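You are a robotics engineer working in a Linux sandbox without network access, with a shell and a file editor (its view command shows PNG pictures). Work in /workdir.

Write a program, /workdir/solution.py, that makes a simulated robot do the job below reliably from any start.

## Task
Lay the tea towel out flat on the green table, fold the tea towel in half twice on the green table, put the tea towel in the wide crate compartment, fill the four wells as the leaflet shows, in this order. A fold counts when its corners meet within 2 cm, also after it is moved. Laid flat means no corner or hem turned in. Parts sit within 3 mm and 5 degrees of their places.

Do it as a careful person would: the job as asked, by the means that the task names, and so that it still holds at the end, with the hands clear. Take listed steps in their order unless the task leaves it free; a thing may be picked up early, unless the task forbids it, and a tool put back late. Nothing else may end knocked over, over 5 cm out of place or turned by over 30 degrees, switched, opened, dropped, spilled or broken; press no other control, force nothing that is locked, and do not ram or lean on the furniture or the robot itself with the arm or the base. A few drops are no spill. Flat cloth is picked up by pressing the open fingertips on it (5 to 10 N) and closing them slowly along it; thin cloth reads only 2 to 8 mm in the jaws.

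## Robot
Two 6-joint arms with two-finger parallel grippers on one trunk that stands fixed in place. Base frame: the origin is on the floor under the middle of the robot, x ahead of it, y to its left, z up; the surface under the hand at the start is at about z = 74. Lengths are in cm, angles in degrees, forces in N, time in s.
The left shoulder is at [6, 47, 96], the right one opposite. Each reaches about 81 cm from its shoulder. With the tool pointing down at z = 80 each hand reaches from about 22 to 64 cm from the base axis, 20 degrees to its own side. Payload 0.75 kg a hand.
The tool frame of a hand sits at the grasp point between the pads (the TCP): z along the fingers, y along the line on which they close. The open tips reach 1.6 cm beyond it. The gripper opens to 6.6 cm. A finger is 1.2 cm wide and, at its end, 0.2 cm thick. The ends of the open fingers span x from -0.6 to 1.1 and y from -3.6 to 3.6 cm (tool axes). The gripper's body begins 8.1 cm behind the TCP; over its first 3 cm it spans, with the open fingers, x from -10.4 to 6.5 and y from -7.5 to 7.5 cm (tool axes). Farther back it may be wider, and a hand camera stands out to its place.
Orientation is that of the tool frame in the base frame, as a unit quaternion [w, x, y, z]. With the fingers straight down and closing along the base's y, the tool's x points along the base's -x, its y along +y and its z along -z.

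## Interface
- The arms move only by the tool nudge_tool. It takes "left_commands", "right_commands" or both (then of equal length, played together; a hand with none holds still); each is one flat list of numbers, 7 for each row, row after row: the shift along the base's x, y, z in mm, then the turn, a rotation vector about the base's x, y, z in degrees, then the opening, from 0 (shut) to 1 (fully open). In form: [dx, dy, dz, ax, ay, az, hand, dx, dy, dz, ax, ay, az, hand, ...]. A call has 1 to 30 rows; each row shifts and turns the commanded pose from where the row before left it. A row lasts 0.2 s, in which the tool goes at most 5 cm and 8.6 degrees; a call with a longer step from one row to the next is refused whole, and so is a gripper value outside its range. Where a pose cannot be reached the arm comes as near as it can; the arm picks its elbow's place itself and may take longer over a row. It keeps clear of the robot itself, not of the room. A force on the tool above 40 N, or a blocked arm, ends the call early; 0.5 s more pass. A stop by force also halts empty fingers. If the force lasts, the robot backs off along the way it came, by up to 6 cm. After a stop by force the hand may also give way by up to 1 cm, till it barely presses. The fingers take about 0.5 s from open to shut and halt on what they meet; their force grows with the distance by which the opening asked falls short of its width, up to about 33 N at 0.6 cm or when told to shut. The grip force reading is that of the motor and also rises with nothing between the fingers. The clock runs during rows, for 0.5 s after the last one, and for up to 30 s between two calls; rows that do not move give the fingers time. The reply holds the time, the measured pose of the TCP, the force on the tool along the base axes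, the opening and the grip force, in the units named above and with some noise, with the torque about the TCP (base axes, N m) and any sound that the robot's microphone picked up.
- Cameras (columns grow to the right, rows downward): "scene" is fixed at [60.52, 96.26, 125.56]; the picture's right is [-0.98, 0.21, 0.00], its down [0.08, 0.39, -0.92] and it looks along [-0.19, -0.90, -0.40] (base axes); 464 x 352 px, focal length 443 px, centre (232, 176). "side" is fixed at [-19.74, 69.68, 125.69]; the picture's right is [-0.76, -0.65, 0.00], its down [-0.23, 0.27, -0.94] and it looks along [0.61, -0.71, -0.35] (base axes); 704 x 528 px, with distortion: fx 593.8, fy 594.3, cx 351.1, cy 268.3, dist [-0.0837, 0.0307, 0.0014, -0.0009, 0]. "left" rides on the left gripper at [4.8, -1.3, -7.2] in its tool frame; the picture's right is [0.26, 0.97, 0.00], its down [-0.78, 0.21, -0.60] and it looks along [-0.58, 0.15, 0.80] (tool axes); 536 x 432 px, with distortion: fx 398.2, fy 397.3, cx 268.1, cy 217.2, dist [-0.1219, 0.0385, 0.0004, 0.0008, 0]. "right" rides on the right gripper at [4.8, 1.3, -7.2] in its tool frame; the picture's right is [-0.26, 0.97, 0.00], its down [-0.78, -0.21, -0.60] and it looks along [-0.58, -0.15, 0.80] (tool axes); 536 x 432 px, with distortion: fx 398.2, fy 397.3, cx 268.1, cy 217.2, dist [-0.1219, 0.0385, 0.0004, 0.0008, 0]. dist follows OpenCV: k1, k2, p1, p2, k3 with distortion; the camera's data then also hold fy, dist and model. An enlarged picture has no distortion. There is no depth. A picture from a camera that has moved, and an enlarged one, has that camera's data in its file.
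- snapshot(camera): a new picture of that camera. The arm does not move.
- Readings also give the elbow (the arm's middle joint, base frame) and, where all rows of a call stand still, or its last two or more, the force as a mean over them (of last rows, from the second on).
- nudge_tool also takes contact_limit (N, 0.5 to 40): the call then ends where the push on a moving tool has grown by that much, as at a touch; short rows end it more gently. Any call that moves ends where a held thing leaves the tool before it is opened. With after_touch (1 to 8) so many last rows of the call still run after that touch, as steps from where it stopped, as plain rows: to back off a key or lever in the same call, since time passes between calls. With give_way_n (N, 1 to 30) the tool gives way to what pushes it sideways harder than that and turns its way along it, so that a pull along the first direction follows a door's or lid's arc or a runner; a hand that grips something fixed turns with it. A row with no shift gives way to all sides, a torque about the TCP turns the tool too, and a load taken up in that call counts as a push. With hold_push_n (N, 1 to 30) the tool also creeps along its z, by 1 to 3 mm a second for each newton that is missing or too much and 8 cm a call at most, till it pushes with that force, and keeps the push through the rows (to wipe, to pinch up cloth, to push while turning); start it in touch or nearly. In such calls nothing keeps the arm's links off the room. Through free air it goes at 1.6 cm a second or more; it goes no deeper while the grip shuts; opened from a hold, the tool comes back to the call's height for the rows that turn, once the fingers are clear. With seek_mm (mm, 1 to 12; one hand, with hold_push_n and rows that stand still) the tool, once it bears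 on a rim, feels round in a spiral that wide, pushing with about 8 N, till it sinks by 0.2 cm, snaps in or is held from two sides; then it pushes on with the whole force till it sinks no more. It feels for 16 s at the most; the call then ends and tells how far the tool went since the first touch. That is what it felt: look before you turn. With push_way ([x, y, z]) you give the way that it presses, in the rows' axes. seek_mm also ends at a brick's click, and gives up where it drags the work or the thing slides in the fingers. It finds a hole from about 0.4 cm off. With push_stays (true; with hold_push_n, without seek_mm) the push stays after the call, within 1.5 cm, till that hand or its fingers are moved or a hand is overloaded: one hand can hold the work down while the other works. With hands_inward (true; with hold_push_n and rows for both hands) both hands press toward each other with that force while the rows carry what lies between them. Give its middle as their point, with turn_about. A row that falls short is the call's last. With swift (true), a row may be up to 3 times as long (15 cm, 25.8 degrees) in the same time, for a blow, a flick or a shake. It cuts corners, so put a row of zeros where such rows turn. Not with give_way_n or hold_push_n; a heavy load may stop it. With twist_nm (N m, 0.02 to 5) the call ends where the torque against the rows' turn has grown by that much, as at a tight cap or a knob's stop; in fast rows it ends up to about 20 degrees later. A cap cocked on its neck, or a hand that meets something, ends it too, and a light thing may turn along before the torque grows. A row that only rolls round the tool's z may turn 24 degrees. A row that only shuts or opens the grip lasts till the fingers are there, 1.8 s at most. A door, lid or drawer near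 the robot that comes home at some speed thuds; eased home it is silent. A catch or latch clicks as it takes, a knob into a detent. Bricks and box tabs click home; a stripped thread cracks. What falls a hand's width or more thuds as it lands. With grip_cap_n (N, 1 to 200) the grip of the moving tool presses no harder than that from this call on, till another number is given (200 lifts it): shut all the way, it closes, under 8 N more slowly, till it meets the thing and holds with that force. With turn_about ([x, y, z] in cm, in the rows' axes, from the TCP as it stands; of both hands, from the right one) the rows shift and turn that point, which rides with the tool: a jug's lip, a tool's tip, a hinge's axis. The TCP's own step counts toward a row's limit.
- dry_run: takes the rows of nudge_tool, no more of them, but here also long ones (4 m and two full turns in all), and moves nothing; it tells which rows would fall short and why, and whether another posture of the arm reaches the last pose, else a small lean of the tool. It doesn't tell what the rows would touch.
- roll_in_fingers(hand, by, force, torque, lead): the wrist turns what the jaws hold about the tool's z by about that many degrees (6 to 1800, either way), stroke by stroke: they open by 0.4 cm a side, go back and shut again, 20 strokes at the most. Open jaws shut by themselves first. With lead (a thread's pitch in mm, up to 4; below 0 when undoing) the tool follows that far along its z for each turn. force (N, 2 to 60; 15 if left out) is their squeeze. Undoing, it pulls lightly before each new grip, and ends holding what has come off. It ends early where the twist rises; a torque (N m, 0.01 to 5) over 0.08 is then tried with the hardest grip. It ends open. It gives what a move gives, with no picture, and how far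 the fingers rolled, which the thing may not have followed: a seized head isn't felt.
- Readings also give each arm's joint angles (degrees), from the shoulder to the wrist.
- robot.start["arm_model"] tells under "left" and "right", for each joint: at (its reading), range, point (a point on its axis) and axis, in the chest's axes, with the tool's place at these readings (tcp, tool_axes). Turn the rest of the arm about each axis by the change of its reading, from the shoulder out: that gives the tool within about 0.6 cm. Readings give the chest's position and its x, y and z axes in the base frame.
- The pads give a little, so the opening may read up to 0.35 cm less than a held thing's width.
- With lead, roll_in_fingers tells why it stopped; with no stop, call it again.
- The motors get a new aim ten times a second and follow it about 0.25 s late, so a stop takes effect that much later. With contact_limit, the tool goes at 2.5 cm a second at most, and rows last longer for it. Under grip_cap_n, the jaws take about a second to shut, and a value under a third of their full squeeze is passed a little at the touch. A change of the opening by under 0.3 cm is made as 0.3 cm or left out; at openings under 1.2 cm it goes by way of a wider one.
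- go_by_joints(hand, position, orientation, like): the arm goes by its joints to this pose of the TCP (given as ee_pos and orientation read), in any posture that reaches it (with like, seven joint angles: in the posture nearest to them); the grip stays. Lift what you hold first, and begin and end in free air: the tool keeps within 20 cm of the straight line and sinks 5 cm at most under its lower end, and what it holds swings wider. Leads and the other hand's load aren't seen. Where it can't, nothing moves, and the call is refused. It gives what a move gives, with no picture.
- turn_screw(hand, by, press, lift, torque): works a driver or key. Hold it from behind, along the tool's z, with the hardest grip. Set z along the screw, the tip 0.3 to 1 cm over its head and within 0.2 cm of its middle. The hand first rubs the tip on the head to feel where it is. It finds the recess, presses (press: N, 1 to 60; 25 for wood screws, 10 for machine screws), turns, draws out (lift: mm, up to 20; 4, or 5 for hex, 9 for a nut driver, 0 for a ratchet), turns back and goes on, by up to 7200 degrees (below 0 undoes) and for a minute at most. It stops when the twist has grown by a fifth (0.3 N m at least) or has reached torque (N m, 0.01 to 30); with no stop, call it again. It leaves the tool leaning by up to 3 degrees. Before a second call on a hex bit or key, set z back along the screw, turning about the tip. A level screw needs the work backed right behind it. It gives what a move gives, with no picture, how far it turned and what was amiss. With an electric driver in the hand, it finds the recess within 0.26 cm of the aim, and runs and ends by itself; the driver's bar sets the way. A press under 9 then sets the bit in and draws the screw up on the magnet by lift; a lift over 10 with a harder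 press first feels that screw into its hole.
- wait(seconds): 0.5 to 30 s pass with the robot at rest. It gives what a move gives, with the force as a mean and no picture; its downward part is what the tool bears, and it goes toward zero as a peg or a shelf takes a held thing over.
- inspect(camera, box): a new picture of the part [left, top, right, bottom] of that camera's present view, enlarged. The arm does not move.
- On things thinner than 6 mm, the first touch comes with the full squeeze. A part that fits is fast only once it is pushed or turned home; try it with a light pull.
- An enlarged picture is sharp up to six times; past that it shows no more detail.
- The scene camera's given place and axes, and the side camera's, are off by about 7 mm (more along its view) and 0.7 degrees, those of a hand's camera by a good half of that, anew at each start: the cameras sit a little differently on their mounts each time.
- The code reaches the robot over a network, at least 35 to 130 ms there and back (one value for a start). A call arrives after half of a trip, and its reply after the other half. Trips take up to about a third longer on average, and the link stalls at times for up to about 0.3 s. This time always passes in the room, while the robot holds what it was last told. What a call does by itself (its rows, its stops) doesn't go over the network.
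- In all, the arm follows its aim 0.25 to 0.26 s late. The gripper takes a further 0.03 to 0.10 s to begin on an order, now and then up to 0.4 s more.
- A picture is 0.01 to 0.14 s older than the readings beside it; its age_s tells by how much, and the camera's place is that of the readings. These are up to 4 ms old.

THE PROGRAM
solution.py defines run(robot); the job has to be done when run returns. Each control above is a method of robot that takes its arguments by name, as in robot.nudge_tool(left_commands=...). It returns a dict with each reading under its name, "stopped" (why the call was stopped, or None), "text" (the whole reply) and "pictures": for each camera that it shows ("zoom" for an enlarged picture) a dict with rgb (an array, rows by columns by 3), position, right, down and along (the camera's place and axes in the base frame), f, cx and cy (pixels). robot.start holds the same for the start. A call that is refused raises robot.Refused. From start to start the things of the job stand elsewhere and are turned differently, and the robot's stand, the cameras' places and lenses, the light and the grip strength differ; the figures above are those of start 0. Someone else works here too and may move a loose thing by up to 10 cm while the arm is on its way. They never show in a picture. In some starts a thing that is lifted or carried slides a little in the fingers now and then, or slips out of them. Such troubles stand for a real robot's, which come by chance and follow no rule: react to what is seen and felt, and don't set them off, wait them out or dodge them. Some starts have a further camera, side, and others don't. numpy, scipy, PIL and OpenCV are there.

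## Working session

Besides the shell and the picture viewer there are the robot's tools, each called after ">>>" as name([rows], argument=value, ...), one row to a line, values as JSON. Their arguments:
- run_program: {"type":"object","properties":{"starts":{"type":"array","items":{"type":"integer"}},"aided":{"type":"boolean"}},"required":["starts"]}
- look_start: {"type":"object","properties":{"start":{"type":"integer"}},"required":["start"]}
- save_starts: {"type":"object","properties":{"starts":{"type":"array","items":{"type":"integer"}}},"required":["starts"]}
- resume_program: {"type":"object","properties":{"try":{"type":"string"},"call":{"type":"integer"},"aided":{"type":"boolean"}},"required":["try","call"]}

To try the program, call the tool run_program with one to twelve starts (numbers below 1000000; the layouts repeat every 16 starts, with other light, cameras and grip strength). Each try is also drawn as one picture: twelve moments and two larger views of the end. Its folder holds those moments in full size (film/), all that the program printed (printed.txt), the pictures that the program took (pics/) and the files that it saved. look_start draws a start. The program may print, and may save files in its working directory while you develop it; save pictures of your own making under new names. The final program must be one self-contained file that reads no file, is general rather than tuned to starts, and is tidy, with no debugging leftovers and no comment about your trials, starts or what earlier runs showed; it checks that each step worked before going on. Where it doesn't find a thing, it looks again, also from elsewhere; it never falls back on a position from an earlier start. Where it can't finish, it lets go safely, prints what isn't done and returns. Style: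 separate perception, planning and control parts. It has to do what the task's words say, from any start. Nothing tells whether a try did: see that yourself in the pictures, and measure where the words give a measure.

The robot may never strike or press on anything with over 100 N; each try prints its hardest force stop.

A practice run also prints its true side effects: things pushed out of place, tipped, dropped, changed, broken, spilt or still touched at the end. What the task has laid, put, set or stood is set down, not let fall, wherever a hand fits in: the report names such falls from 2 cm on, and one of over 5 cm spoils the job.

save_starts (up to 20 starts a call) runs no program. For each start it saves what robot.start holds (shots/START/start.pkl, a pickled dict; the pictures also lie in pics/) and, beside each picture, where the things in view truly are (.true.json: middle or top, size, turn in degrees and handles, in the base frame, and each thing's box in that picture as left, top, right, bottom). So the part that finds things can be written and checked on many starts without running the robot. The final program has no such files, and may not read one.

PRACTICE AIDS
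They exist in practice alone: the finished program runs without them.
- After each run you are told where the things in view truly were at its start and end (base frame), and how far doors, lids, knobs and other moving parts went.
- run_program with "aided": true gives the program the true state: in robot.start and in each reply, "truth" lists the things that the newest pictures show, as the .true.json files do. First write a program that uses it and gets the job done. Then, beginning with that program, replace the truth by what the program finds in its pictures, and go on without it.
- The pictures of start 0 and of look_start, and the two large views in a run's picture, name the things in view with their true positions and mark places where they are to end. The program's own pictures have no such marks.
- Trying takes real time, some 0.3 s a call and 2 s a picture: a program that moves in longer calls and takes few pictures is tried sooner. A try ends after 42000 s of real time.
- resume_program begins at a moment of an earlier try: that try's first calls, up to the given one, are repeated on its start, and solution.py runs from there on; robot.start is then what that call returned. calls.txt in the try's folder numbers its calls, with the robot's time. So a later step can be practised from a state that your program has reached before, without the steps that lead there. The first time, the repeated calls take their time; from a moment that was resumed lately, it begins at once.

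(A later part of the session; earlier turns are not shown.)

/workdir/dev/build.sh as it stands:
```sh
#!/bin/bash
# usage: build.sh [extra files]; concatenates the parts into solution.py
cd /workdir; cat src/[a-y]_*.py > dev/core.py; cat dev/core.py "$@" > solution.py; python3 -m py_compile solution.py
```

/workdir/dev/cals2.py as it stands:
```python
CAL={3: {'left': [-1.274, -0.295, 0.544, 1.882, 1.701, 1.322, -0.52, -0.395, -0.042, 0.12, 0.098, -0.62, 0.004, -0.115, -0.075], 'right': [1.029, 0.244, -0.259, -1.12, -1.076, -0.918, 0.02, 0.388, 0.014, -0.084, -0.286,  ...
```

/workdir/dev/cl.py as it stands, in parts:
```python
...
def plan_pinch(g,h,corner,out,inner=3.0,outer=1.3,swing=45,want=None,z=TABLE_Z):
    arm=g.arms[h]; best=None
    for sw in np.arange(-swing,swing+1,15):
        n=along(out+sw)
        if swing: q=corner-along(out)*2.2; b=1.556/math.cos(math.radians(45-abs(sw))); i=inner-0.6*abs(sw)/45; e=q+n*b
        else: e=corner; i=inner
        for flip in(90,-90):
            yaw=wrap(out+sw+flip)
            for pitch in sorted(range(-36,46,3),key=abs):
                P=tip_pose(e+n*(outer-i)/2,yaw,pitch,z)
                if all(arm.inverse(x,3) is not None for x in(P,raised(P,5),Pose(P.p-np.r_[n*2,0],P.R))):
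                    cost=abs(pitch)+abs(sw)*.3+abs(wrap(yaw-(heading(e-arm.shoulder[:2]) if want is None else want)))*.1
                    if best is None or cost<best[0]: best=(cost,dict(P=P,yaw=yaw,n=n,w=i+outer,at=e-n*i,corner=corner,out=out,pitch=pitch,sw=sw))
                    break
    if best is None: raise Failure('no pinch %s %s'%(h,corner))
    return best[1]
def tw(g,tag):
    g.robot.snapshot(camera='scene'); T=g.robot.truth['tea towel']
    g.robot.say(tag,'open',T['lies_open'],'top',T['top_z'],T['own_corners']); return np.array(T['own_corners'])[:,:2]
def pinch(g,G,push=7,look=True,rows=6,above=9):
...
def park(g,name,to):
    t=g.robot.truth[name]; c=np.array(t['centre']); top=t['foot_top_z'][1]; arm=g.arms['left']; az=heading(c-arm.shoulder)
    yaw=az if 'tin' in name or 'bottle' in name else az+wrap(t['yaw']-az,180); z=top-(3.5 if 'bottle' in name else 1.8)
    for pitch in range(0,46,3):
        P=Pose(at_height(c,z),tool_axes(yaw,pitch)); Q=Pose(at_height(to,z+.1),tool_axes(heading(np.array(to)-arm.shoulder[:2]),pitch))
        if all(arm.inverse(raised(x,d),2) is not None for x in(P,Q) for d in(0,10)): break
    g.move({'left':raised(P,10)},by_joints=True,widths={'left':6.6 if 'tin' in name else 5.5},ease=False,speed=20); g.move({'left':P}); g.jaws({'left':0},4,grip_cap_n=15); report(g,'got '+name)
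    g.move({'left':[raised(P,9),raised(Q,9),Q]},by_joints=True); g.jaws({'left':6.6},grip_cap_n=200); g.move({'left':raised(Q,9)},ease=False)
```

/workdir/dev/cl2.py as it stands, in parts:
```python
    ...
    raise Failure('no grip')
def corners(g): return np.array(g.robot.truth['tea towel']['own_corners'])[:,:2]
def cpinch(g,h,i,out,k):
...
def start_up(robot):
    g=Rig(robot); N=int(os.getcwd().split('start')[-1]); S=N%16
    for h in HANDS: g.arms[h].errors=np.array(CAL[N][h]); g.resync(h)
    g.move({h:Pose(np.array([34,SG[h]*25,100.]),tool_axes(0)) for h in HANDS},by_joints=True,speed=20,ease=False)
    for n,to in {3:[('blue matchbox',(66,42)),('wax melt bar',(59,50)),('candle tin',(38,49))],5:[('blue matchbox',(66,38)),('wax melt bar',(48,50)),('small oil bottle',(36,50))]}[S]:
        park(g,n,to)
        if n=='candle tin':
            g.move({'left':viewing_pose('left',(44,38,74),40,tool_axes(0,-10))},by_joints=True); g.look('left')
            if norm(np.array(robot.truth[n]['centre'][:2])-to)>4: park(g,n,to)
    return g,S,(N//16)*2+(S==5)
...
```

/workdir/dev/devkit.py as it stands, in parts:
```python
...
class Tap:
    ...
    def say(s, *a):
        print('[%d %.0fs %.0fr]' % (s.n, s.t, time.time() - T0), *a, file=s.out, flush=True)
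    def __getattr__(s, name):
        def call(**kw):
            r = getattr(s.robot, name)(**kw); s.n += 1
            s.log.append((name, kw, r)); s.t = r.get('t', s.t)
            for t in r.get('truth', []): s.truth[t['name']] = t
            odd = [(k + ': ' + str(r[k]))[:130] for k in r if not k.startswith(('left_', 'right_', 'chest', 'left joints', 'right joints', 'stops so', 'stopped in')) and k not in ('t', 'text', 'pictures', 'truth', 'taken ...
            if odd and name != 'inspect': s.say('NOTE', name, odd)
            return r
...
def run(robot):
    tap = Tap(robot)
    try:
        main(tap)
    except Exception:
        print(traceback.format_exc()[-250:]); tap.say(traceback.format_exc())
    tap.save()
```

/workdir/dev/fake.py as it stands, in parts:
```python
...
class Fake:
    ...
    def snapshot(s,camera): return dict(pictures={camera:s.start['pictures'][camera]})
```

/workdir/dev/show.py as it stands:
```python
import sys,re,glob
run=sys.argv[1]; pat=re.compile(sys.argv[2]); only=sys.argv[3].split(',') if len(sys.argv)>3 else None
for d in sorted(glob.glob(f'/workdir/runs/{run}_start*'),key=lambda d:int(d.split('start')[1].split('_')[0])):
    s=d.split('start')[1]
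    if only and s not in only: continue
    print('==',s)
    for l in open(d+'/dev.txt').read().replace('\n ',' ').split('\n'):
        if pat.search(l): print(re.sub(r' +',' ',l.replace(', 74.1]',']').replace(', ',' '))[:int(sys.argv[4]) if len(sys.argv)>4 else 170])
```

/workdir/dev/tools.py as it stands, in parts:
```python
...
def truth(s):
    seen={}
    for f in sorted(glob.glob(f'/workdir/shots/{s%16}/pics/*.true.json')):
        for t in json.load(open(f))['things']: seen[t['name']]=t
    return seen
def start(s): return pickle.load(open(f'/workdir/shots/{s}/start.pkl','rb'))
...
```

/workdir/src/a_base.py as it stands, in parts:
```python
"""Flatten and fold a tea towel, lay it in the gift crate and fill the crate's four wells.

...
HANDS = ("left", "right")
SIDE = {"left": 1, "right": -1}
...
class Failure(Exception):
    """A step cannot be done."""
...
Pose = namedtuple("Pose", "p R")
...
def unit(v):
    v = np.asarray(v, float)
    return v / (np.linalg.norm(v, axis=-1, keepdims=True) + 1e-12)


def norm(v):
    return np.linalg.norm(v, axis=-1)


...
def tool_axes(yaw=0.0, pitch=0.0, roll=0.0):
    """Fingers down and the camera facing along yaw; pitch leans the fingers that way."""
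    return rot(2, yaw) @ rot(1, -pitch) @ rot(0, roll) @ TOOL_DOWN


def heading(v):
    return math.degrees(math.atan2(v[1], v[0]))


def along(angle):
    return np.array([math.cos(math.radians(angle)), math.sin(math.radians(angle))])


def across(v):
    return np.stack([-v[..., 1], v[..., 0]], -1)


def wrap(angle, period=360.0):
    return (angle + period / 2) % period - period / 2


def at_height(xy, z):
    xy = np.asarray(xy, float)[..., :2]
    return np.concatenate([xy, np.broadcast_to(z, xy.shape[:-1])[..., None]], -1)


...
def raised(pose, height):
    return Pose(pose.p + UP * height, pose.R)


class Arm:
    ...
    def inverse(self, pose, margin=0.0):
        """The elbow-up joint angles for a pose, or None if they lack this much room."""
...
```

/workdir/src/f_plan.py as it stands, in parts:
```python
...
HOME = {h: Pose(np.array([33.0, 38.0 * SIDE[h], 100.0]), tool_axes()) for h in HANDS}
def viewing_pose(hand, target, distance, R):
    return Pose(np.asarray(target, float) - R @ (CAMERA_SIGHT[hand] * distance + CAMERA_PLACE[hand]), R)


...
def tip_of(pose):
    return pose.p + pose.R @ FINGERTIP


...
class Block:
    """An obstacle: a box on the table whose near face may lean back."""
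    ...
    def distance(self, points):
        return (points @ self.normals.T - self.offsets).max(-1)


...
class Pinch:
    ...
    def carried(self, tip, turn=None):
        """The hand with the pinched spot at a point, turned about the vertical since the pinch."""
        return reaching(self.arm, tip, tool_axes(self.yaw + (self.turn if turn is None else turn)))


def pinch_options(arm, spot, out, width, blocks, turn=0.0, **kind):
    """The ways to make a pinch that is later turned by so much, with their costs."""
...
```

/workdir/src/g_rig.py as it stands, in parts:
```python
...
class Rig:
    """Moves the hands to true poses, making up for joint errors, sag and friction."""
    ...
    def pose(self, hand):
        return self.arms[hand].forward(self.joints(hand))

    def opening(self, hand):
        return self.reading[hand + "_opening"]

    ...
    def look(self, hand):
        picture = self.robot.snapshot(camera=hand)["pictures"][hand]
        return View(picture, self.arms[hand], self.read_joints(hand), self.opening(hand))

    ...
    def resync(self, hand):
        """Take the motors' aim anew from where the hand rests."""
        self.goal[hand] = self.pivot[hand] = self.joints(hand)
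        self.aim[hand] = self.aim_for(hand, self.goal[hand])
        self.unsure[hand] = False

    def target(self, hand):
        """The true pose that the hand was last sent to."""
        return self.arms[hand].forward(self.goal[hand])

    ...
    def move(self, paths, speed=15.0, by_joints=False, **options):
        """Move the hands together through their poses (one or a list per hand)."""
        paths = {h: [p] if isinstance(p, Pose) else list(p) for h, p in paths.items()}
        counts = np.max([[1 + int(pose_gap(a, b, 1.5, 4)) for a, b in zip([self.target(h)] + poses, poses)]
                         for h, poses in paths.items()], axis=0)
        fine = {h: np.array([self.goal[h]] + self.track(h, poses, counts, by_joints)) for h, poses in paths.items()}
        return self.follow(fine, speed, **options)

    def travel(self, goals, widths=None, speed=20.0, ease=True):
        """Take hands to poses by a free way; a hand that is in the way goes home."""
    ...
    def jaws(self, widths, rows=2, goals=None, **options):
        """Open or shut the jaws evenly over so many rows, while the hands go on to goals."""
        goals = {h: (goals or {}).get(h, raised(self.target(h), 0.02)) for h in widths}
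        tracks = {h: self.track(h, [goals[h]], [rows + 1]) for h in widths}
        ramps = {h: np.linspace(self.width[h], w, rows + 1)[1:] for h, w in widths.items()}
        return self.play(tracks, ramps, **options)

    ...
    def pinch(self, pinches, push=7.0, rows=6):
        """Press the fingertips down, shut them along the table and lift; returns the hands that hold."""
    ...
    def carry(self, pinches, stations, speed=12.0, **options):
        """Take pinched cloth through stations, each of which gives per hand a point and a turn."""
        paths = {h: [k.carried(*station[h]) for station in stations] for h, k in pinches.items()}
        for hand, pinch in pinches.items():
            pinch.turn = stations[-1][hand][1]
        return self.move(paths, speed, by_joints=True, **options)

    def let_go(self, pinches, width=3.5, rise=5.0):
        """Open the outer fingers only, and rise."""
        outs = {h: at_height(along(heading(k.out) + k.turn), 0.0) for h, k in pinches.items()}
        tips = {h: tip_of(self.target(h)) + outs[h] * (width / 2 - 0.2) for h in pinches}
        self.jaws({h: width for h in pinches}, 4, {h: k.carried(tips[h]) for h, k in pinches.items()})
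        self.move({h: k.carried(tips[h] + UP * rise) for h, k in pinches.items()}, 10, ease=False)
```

```bash
cd /workdir; cat > dev/cl3.py <<'E'
Corner=namedtuple('Corner','p a b')
def tw(g,tag):
    g.robot.snapshot(camera='scene'); T=g.robot.truth['tea towel']
    g.robot.say(tag,'open',T['lies_open'],'top',T['top_z'],T['own_corners']); return np.array(T['own_corners'])[:,:2]
def both(g,tag):
    if 'side' in g.robot.start['pictures']: g.robot.snapshot(camera='side')
    return tw(g,tag)
def corners(g): return np.array(g.robot.truth['tea towel']['own_corners'])[:,:2]
def rep(g,hands,tag):
    for h in hands:
        a,b=g.pose(h),g.target(h); g.robot.say(tag,h[0],'tip',tip_of(a),'err',tip_of(a)-tip_of(b),'op',g.opening(h))
def corner_pinch(g,h,c,want,k=0,swings=range(-45,46,15),inner=3.4,sweep=1.0):
    """c.a is the hem to hang from; want is the heading that it is to take"""
    m=unit(c.a+c.b); turn=wrap(want-heading(c.a)); opts=[]; side=np.sign(across(c.a)@c.b)
    for sw in swings:
        out=along(heading(-m)+sw*side); e=c.p+m*2.2+out*1.556/math.cos(math.radians(45-abs(sw))); i=inner+.4*k-.6*abs(sw)/45
        opts+=[(cost+.3*abs(sw),p) for cost,p in pinch_options(g.arms[h],e-out*i,out,i+1.4,g.blocks,turn,sweep=sweep)]
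    if not opts: raise Failure('no pinch %s %s'%(h,c.p))
    p=min(opts,key=lambda o:o[0])[1]; p.corner=c; p.inset=np.array([(p.spot-c.p)@c.a,(p.spot-c.p)@c.b]); p.want=turn; return p
def sure(g,make,hands):
    G={}; todo=list(hands)
    for k in range(4):
        now={h:make(h,k) for h in todo}; held=g.pinch(now); G.update(now)
        g.robot.say('TRY',k,{h:(g.opening(h),round(now[h].width,1),now[h].pitch,now[h].sweep) for h in now})
        todo=[h for h in todo if h not in held]
        if not todo: return G
        [g.look(h) for h in todo]; tw(g,'retry')
    raise Failure('no grip')
def pair(mid,z,angle,span,turns): return {h:(at_height(mid+along(angle)*span/2*SIDE[h],z),turns[h]) for h in HANDS}
def hoist(g,G,place,top,span):
    tips={h:tip_of(g.target(h)) for h in HANDS}; mid=(tips['left']+tips['right'])/2; d=(tips['left']-tips['right'])[:2]; a0=heading(d); s0=min(norm(d),span)
    return [pair(mid[:2]+(place-mid[:2])*t**2,mid[2]+(top-mid[2])*min(1,t*1.3),a0+wrap(90-a0)*t,s0+(span-s0)*t,{h:G[h].turn+(G[h].want-G[h].turn)*t for h in G}) for t in np.linspace(0,1,11)[1:]]
def look_over(g,tag,at,dist=40,gap=11):
    g.travel({h:viewing_pose(h,(at[0],at[1]+SIDE[h]*gap,74),dist,tool_axes(-SIDE[h]*25,-4)) for h in HANDS},{h:6.6 for h in HANDS})
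    [g.look(h) for h in HANDS]; return tw(g,tag)
def flat_corner(C,i,j):
    k=(2*i-j)%4; a=unit(C[j]-C[i]); b=across(a)*np.sign(across(a)@(C[k]-C[i])); return Corner(C[i],a,b)
def hang_lay(g,G,y,long=45.,short=30.4,x1=29.5,drop=1.5):
    span=long-sum(k.inset[0] for k in G.values()); L=short-np.mean([k.inset[1] for k in G.values()]); top=74+L+2.5; x0=x1+L+5; T={h:G[h].want for h in G}
    g.carry(G,hoist(g,G,np.array([x0,y]),top,span),15,rest=3); tw(g,'hang')
    g.carry(G,[pair(np.array([x0-d,y]),74+z,90,span,T) for d,z in((8,L-2.5),(x0-x1-7,6),(x0-x1-1,drop+.5),(x0-x1,drop))],12); rep(g,G,'laid'); tw(g,'laid'); g.let_go(G)
def park(g,name,to):
    t=g.robot.truth[name]; c=np.array(t['centre']); top=t['foot_top_z'][1]; arm=g.arms['left']; az=heading(c-arm.shoulder)
    yaw=az if 'tin' in name or 'bottle' in name else az+wrap(t['yaw']-az,180); z=top-(3.5 if 'bottle' in name else 1.8)
    for pitch in range(0,46,3):
        P=Pose(at_height(c,z),tool_axes(yaw,pitch)); Q=Pose(at_height(to,z+.1),tool_axes(heading(np.array(to)-arm.shoulder[:2]),pitch))
        if all(arm.inverse(raised(x,d),2) is not None for x in(P,Q) for d in(0,10)): break
    g.travel({'left':raised(P,8)},{'left':6.6 if 'tin' in name else 5.5},ease=False); g.move({'left':P}); g.jaws({'left':0},2,grip_cap_n=15)
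    g.move({'left':[raised(P,9),raised(Q,9),Q]},by_joints=True); g.jaws({'left':6.6},grip_cap_n=200); g.move({'left':raised(Q,9)},ease=False)
def start_up(robot):
    g=Rig(robot); N=int(os.getcwd().split('start')[-1]); S=N%16
    for h in HANDS: g.arms[h].errors=np.array(CAL[N][h]); g.resync(h)
    g.blocks+=[Block((42,-34),0,(14,14.4),77.6),Block((73.5,-25),6,(9.7,21),100.5,.5)]
    g.travel({h:Pose(np.array([34,SIDE[h]*25,100.]),tool_axes(0)) for h in HANDS},ease=False)
    for n,to in {3:[('blue matchbox',(66,42)),('wax melt bar',(59,50)),('candle tin',(38,49))],5:[('blue matchbox',(66,38)),('wax melt bar',(48,50)),('small oil bottle',(36,50))]}[S]:
        park(g,n,to)
        if n=='candle tin':
            g.travel({'left':viewing_pose('left',(44,38,74),40,tool_axes(0,-10))}); g.look('left')
            if norm(np.array(robot.truth[n]['centre'][:2])-to)>4: park(g,n,to)
    return g,S,(N//16)*2+(S==5)
def flatten(g,S,sweep,y=7.5,drop=1.5):
    outs={3:(65,-105),5:(62,-108)}[S]; tw(g,'parked')
    def make(h,k):
        o=outs[h=='right']; s=SIDE[h]; return corner_pinch(g,h,Corner(corners(g)[2 if s>0 else 3],along(o-135*s),along(o+135*s)),-90*s,k,sweep=sweep)
    G=sure(g,make,HANDS); T={h:G[h].want for h in G}
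    g.carry(G,hoist(g,G,np.array([29.5,-2]),118.5,25),18,rest=3); tw(g,'hang')
    g.carry(G,[pair(np.array([29.5+d,-2]),z,90,25,T) for d,z in((8,113),(24,97.5))],14); g.jaws({'right':6.6})
    g.move({'right':[G['right'].carried(np.array([52,-26,100.])),viewing_pose('right',(30,4,74),34,tool_axes(70,12))]},20,True); g.look('right'); C=tw(g,'let go')
    def make(h,k):
        C=corners(g); b=unit(C[0]-C[1]); return corner_pinch(g,h,Corner(C[1],-across(b),b),90,k,sweep=sweep)
    G['right']=sure(g,make,['right'])['right']; L=G['left']; L.inset=L.inset[::-1]; L.want+=90
    hang_lay(g,G,y,drop=drop); C=look_over(g,'lay2',(42,y))
    if max(abs(norm(C-np.roll(C,1,0))-[45,30.3,45,30.3]))>1.6:
        G=sure(g,lambda h,k:corner_pinch(g,h,flat_corner(corners(g),*((2,1) if h=='left' else (1,2))),-90*SIDE[h],k,sweep=sweep),HANDS)
        hang_lay(g,G,y,drop=drop); look_over(g,'lay3',(42,y))
E
cat > dev/e12.py <<'E'
def fold1(g,swing,sweep,drop,y=7.5):
    G=sure(g,lambda h,k:corner_pinch(g,h,flat_corner(corners(g),*((2,1) if h=='left' else (1,2))),-90*SIDE[h],k,[swing],sweep=sweep),HANDS); tw(g,'gripped'); rep(g,G,'gripped')
    span=45.3-sum(k.inset[0] for k in G.values()); L=30.4-np.mean([k.inset[1] for k in G.values()]); R=L-15.2; T={h:G[h].want for h in G}; x0=27.5; g.robot.say('inset',[k.inset for k in G.values()])
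    at=lambda d,z:pair(np.array([x0+d,y]),74+z,90,span,T)
    g.carry(G,hoist(g,G,np.array([36,y]),74+L+3,span)+[at(0,L+3)],14,rest=3); both(g,'hung')
    g.carry(G,[at(1,L+1.5),at(9,L-3),at(9+R+2,R-3)],10); C=tw(g,'flipped'); [g.look(h) for h in G]
    def aim(h,C):
        c=flat_corner(C,*((3,0) if h=='left' else (0,3))); return c.p+c.a*G[h].inset[0]+c.b*G[h].inset[1],c.b
    arc=lambda C,d,z:{h:(at_height(aim(h,C)[0]+aim(h,C)[1]*d,74+z),T[h]) for h in G}
    g.carry(G,[arc(C,R,.85*R),arc(C,.55*R,.72*R)],10); [g.look(h) for h in G]
    g.carry(G,[arc(C,.28*R,.52*R)],10); [g.look(h) for h in G]; C=tw(g,'over')
    g.carry(G,[arc(C,.06*R,.25*R),arc(C,0,drop+.2)],7); rep(g,G,'down'); g.robot.say('aim',[aim(h,C)[0] for h in G]); tw(g,'held1')
    g.let_go(G,rise=9); [g.look(h) for h in G]; C=look_over(g,'FOLD1',(38,y),30,15); g.robot.say('GAP1',C[2]-C[3],C[1]-C[0])
def end_pinch(g,h,e,u,inner,layers,turn,sweep):
    opts=list(pinch_options(g.arms[h],e+u*inner,-u,min(6.4,inner+1.7),g.blocks,turn,layers=layers,sweep=sweep))
    if not opts: raise Failure('no end pinch %s'%e)
    p=min(opts,key=lambda o:o[0])[1]; p.inner=inner; return p
def fold2(g,side,brush,sweep,drop):
    h='right'
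    def make(h,k):
        C=corners(g); R,Lf=(C[0]+C[1])/2,(C[2]+C[3])/2; u=unit(Lf-R); return end_pinch(g,h,R-across(u)*side,u,3.2+.3*k,2,0,sweep)
    g.travel({'left':HOME['left']},ease=False); G=sure(g,make,[h]); k=G[h]; g.look(h); tw(g,'gripped2'); turn=wrap(-90-heading(k.out)); L=45-k.inner; R=L-22.5; p=tip_of(g.target(h)); x=37.5; y0=-15.5
    at=lambda d,z:{h:(np.array([x,y0+d,74+z]),turn)}
    g.carry(G,[at(p[1]-y0+3,10),at(15,30),at(14,L+3),at(0,L+3)],14,rest=4); both(g,'hung2')
    g.carry(G,[at(1,L+1.5),at(brush,L-3),at(brush+R,R-3)],10); C=both(g,'flipped2'); g.look(h)
    def arc(C,d,z):
        c=(C[2]+C[3])/2; u=unit(np.array([x-side,y0+brush+R])-c); return {h:(at_height(c-across(u)*side+u*(k.inner+d),74+z),turn+wrap(heading(u)-90))}
    g.carry(G,[arc(C,R,.85*R),arc(C,.55*R,.72*R)],10); g.look(h)
    g.carry(G,[arc(C,.28*R,.52*R)],10); g.look(h); C=tw(g,'over2')
    g.carry(G,[arc(C,.06*R,.25*R),arc(C,0,drop+.5)],7); rep(g,G,'down'); g.robot.say('aim',arc(C,0,0)[h]); tw(g,'held2')
    g.let_go(G,rise=9); g.look(h); C=tw(g,'FOLD2'); g.robot.say('GAP2',C-C.mean(0),round(norm(C[:,None]-C).max(),2))
    c=C.mean(0)+[7,8]
    g.travel({'left':viewing_pose('left',(*c,74),30,tool_axes(-50,10)),'right':HOME['right']},{h:6.6 for h in HANDS}); g.look('left')
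    g.travel({'left':HOME['left'],'right':viewing_pose('right',(c[0]-3,c[1]-4,74),24,tool_axes(50,5))}); g.look('right')
def transfer(g,side,sweep,drop):
    h='right'; box=np.array([42,-30.5]); u=np.array([0,1.])
    def make(h,k):
        C=corners(g); return end_pinch(g,h,np.array([C[:,0].mean()+side,C[:,1].min()]),u,3.4+.3*k+min(1,np.ptp(C[:,1])),4,90,sweep)
    G=sure(g,make,[h]); k=G[h]; g.look(h); tw(g,'gripped3'); p=tip_of(g.target(h)); L=22.5-k.inner; a=box[0]-15; b=box[0]+11.6-k.inner; y=box[1]+side-7.6
    at=lambda x,y,z,t=1:{h:(np.array([x,y,74.5+z]),90*t)}
    g.carry(G,[at(p[0],p[1]+2,8,0),at(p[0],p[1]+8,L+2,0),at(p[0],p[1]+6,L+6,.1),at((p[0]+a)/2,(p[1]+y)/2,L+6,.5),at(a,y,L+6)],10,rest=3); both(g,'hang3')
    g.carry(G,[at(a,y,L+2.5),at(a+(b-a)*.25,y,L-1),at(a+(b-a)*.75,y,8),at(b,y,3.5),at(b,y,drop)],8); both(g,'held3')
    g.let_go(G,2.8,10); C=tw(g,'MOVED'); g.robot.say('GAP3',C-C.mean(0),round(norm(C[:,None]-C).max(),2))
    g.travel({h:viewing_pose(h,(*box,74),32,tool_axes(20,-5))},{h:6.6}); g.look(h); both(g,'end')
def main(robot):
    g,S,K=start_up(robot); swing=(0,45)[K//2%2]; sweep=(1.,0.)[K%3==2]; drop=(.8,1.8)[(K+K//2)%2]; side=(7.6,5.5)[K//4%2]
    robot.say('variant',dict(swing=swing,sweep=sweep,drop=drop,side=side))
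    flatten(g,S,sweep,drop=drop); robot.say('FLAT CALL',robot.n); fold1(g,swing,sweep,drop); robot.say('FOLD1 CALL',robot.n)
    fold2(g,side,9,sweep,drop); robot.say('FOLD2 CALL',robot.n); transfer(g,(7.6,5.5)[K%2],sweep,drop)
E
cat > dev/t9.py <<'E'
from fake import *
import os,time
for n in map(int,sys.argv[1:]):
    os.makedirs(f'/tmp/start{n}',exist_ok=True); os.chdir(f'/tmp/start{n}'); t0=time.time()
    f=Fake(n%16); sol.np.set_printoptions(precision=2)
    def tw(g,tag):
        T=g.robot.truth['tea towel']; C={'let go':[(28,-17),(28,12),(53,10),(53,0)],'lay2':[(58,-15),(27.7,-15),(27.7,30),(58,30)],'flipped':[(31,-15),(50,-15),(50,30),(31,30)],'FOLD1':[(31,-15),(31,-15),(31,30),(31,30)],'flipped2':[(30,-11)]*4}.get(tag)
        if C: g.robot.truth['tea towel']=dict(T,own_corners=[list(c)+[74] for c in C])
        return np.array(g.robot.truth['tea towel']['own_corners'],float)[:,:2]
    sol.tw=tw; sol.run(f); print(n,f.t,time.time()-t0)
E
dev/build.sh dev/devkit.py dev/cals2.py dev/cl3.py dev/e12.py; cd dev; python3 t9.py 3 5 35 37 67 69; grep -v NOTE /tmp/start35/dev.txt | grep -E 'TRY|inset|variant|Error|Fail'; python3 show.py 013 'let go' '' 140 | grep let
```

```text
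~~~~~~~~^^^^^^^^^^^^^^^^^^^^^^^^^^^^^^^^^^^^^^^^^^^
  File "/workdir/solution.py", line 813, in end_pinch
    if not opts: raise Failure('no end pinch %s'%e)
                 ^^^^^^^^^^^^^^^^^^^^^^^^^^^^^^^^^^
sol.Failure: no end pinch [ 38.6 -15. ]

3 131.0 1.1736042499542236
~~~~~~~~^^^^^^^^^^^^^^^^^^^^^^^^^^^^^^^^^^^^^^^^^^^
  File "/workdir/solution.py", line 813, in end_pinch
    if not opts: raise Failure('no end pinch %s'%e)
                 ^^^^^^^^^^^^^^^^^^^^^^^^^^^^^^^^^^
sol.Failure: no end pinch [ 38.6 -15. ]

5 117.6 1.0854506492614746
~~~~~~~~^^^^^^^^^^^^^^^^^^^^^^^^^^^^^^^^^^^^^^^^^^^
  File "/workdir/solution.py", line 813, in end_pinch
    if not opts: raise Failure('no end pinch %s'%e)
                 ^^^^^^^^^^^^^^^^^^^^^^^^^^^^^^^^^^
sol.Failure: no end pinch [ 36.5 -15. ]

35 131.0 0.7707502841949463
~~~~~~~~^^^^^^^^^^^^^^^^^^^^^^^^^^^^^^^^^^^^^^^^^^^
  File "/workdir/solution.py", line 813, in end_pinch
    if not opts: raise Failure('no end pinch %s'%e)
                 ^^^^^^^^^^^^^^^^^^^^^^^^^^^^^^^^^^
sol.Failure: no end pinch [ 36.5 -15. ]

37 117.8 0.7849340438842773
~~~~~~~~^^^^^^^^^^^^^^^^^^^^^^^^^^^^^^^^^^^^^^^^^^^
  File "/workdir/solution.py", line 813, in end_pinch
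    if not opts: raise Failure('no end pinch %s'%e)
                 ^^^^^^^^^^^^^^^^^^^^^^^^^^^^^^^^^^
sol.Failure: no end pinch [ 38.6 -15. ]

67 131.0 0.7572793960571289
~~~~~~~~^^^^^^^^^^^^^^^^^^^^^^^^^^^^^^^^^^^^^^^^^^^
  File "/workdir/solution.py", line 813, in end_pinch
    if not opts: raise Failure('no end pinch %s'%e)
                 ^^^^^^^^^^^^^^^^^^^^^^^^^^^^^^^^^^
sol.Failure: no end pinch [ 38.6 -15. ]

69 117.6 0.776324987411499
[27 48s 2r] variant {'swing': 0, 'sweep': 1.0, 'drop': 0.8, 'side': 5.5}
[32 58s 2r] TRY 0 {'left': (0.2, 4.8, 3, 1.0), 'right': (0.2, 4.8, 0, 1.0)}
[42 81s 3r] TRY 0 {'right': (0.2, 4.6, 12, 1.0)}
[54 108s 3r] TRY 0 {'left': (0.2, 4.8, 0, 1.0), 'right': (0.2, 4.8, 0, 1.0)}
[54 108s 3r] inset [array([2.4, 2.4]), array([2.4, 2.4])]
    if not opts: raise Failure('no end pinch %s'%e)
sol.Failure: no end pinch [ 36.5 -15. ]
```

```bash
cd /workdir; sed -i "s/if len(sys.argv)>3 else None/if len(sys.argv)>3 and sys.argv[3] else None/" dev/show.py
python3 - <<'E'
s=open('/workdir/src/f_plan.py').read()
s=s.replace("""        return (points @ self.normals.T - self.offsets).max(-1)
""","""        beyond = points @ self.normals.T - self.offsets
        return norm(np.maximum(beyond, 0)) + np.minimum(beyond.max(-1), 0)
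""")
open('/workdir/src/f_plan.py','w').write(s)
E
sed -i 's/y=7.5/y=9.5/' dev/cl3.py dev/e12.py; sed -i 's/,-15)/,-13)/g; s/,30)/,32)/g' dev/t9.py
dev/build.sh dev/devkit.py dev/cals2.py dev/cl3.py dev/e12.py; cd dev; python3 t9.py 3 5 35 37 67 69; grep -v NOTE /tmp/start35/dev.txt | grep -E 'TRY|inset|variant|Error|Fail'; python3 show.py 013 'let go' '' 140 | grep let
```

```text
3 199.39999999999995 1.7004725933074951
5 185.19999999999993 1.123281717300415
35 199.1999999999999 1.0484349727630615
37 185.5999999999999 1.0564053058624268
67 198.99999999999994 1.077991008758545
69 185.19999999999993 1.1024315357208252
[27 48s 3r] variant {'swing': 0, 'sweep': 1.0, 'drop': 0.8, 'side': 5.5}
[32 58s 3r] TRY 0 {'left': (0.2, 4.8, 3, 1.0), 'right': (0.2, 4.8, 0, 1.0)}
[42 81s 3r] TRY 0 {'right': (0.2, 4.6, 12, 1.0)}
[54 109s 3r] TRY 0 {'left': (0.2, 4.8, 0, 1.0), 'right': (0.2, 4.8, 0, 1.0)}
[54 109s 3r] inset [array([2.4, 2.4]), array([2.4, 2.4])]
[79 142s 4r] TRY 0 {'right': (0.2, 4.9, 0, 1.0)}
[102 179s 4r] TRY 0 {'right': (0.2, 5.1, 0, 1.0)}
[36 76s 344r] let go open 0.59 top 97.6 [[31.3 -19.5] [26.9 11.3] [53.5 10.3 97.6] [61.2 -1.2]]
[34 74s 353r] let go open 0.55 top 99.9 [[33.5 -19.4] [29.3 11.4] [52.7 10.7 99.9] [49.9 -3.2 76.1]]
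[36 80s 394r] let go open 0.57 top 97.8 [[31.2 -16.4] [27.1 14.5] [53.9 10.3 96.9] [59.2 -2.6]]
[34 71s 311r] let go open 0.51 top 100.2 [[32.1 -18.5] [30.3 12.6] [52.8 10.4 100.2] [59.1 -1.9]]
[44 94s 521r] let go open 0.54 top 100.2 [[33.8 -15.3] [26.3 14.9] [53.7 9.9 100.2] [53.9 -1.7 74.3]]
[34 75s 350r] let go open 0.55 top 100.1 [[33.1 -18.5] [29.2 12.4] [53.1 10.4 100.1] [58.7 -1.7 74.8]]
[45 88s 439r] let go open 0.51 top 99.4 [[33.1 -16.0] [28.4 14.8] [52.5 11.4 99.1] [54.0 -1.3 74.9]]
[34 73s 343r] let go open 0.53 top 100.4 [[30.2 -15.8] [30.9 15.4] [53.0 9.6 100.4] [59.1 -1.6]]
[45 90s 447r] let go open 0.53 top 98.9 [[32.9 -16.6] [26.4 13.9] [53.6 10.4 97.9] [54.7 -3.8 74.8]]
[34 74s 360r] let go open 0.49 top 100.5 [[33.0 -17.1] [30.9 14.1] [53.0 9.2 100.5] [56.8 -2.5 74.9]]
[36 70s 315r] let go open 0.57 top 97.8 [[30.6 -16.5] [27.8 14.6] [53.9 9.9 96.9] [59.8 -2.4]]
[34 73s 341r] let go open 0.5 top 100.1 [[35.4 -19.1] [28.8 11.5] [52.6 11.1 100.1] [56.5 -0.2 74.5]]
```

```bash
cd /workdir; sed -i 's/Corner(C\[1\],-across(b),b)/Corner(C[1],across(b),b)/' dev/cl3.py; dev/build.sh dev/devkit.py dev/cals2.py dev/cl3.py dev/e12.py; cd dev; python3 t9.py 3 5 19 21 35 37 51 53 67 69 83 85; grep -v NOTE /tmp/start35/dev.txt | grep -E 'TRY|Error|Fail'
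```

```text
3 200.19999999999993 1.5653800964355469
5 185.99999999999991 1.7960691452026367
19 196.39999999999995 1.1211440563201904
21 183.99999999999997 1.0006694793701172
35 199.99999999999991 1.0394361019134521
37 186.5999999999999 1.2075271606445312
51 196.39999999999992 1.0258023738861084
53 183.99999999999994 1.0457210540771484
67 199.99999999999994 1.0276234149932861
69 185.99999999999991 1.1064567565917969
83 196.19999999999993 1.1437370777130127
85 184.59999999999997 1.1744022369384766
[32 58s 6r] TRY 0 {'left': (0.2, 4.8, 3, 1.0), 'right': (0.2, 4.8, 0, 1.0)}
[42 81s 6r] TRY 0 {'right': (0.2, 4.8, 12, 1.0)}
[54 110s 6r] TRY 0 {'left': (0.2, 4.8, 0, 1.0), 'right': (0.2, 4.8, 0, 1.0)}
[79 143s 6r] TRY 0 {'right': (0.2, 4.9, 0, 1.0)}
[102 180s 6r] TRY 0 {'right': (0.2, 5.1, 0, 1.0)}
```

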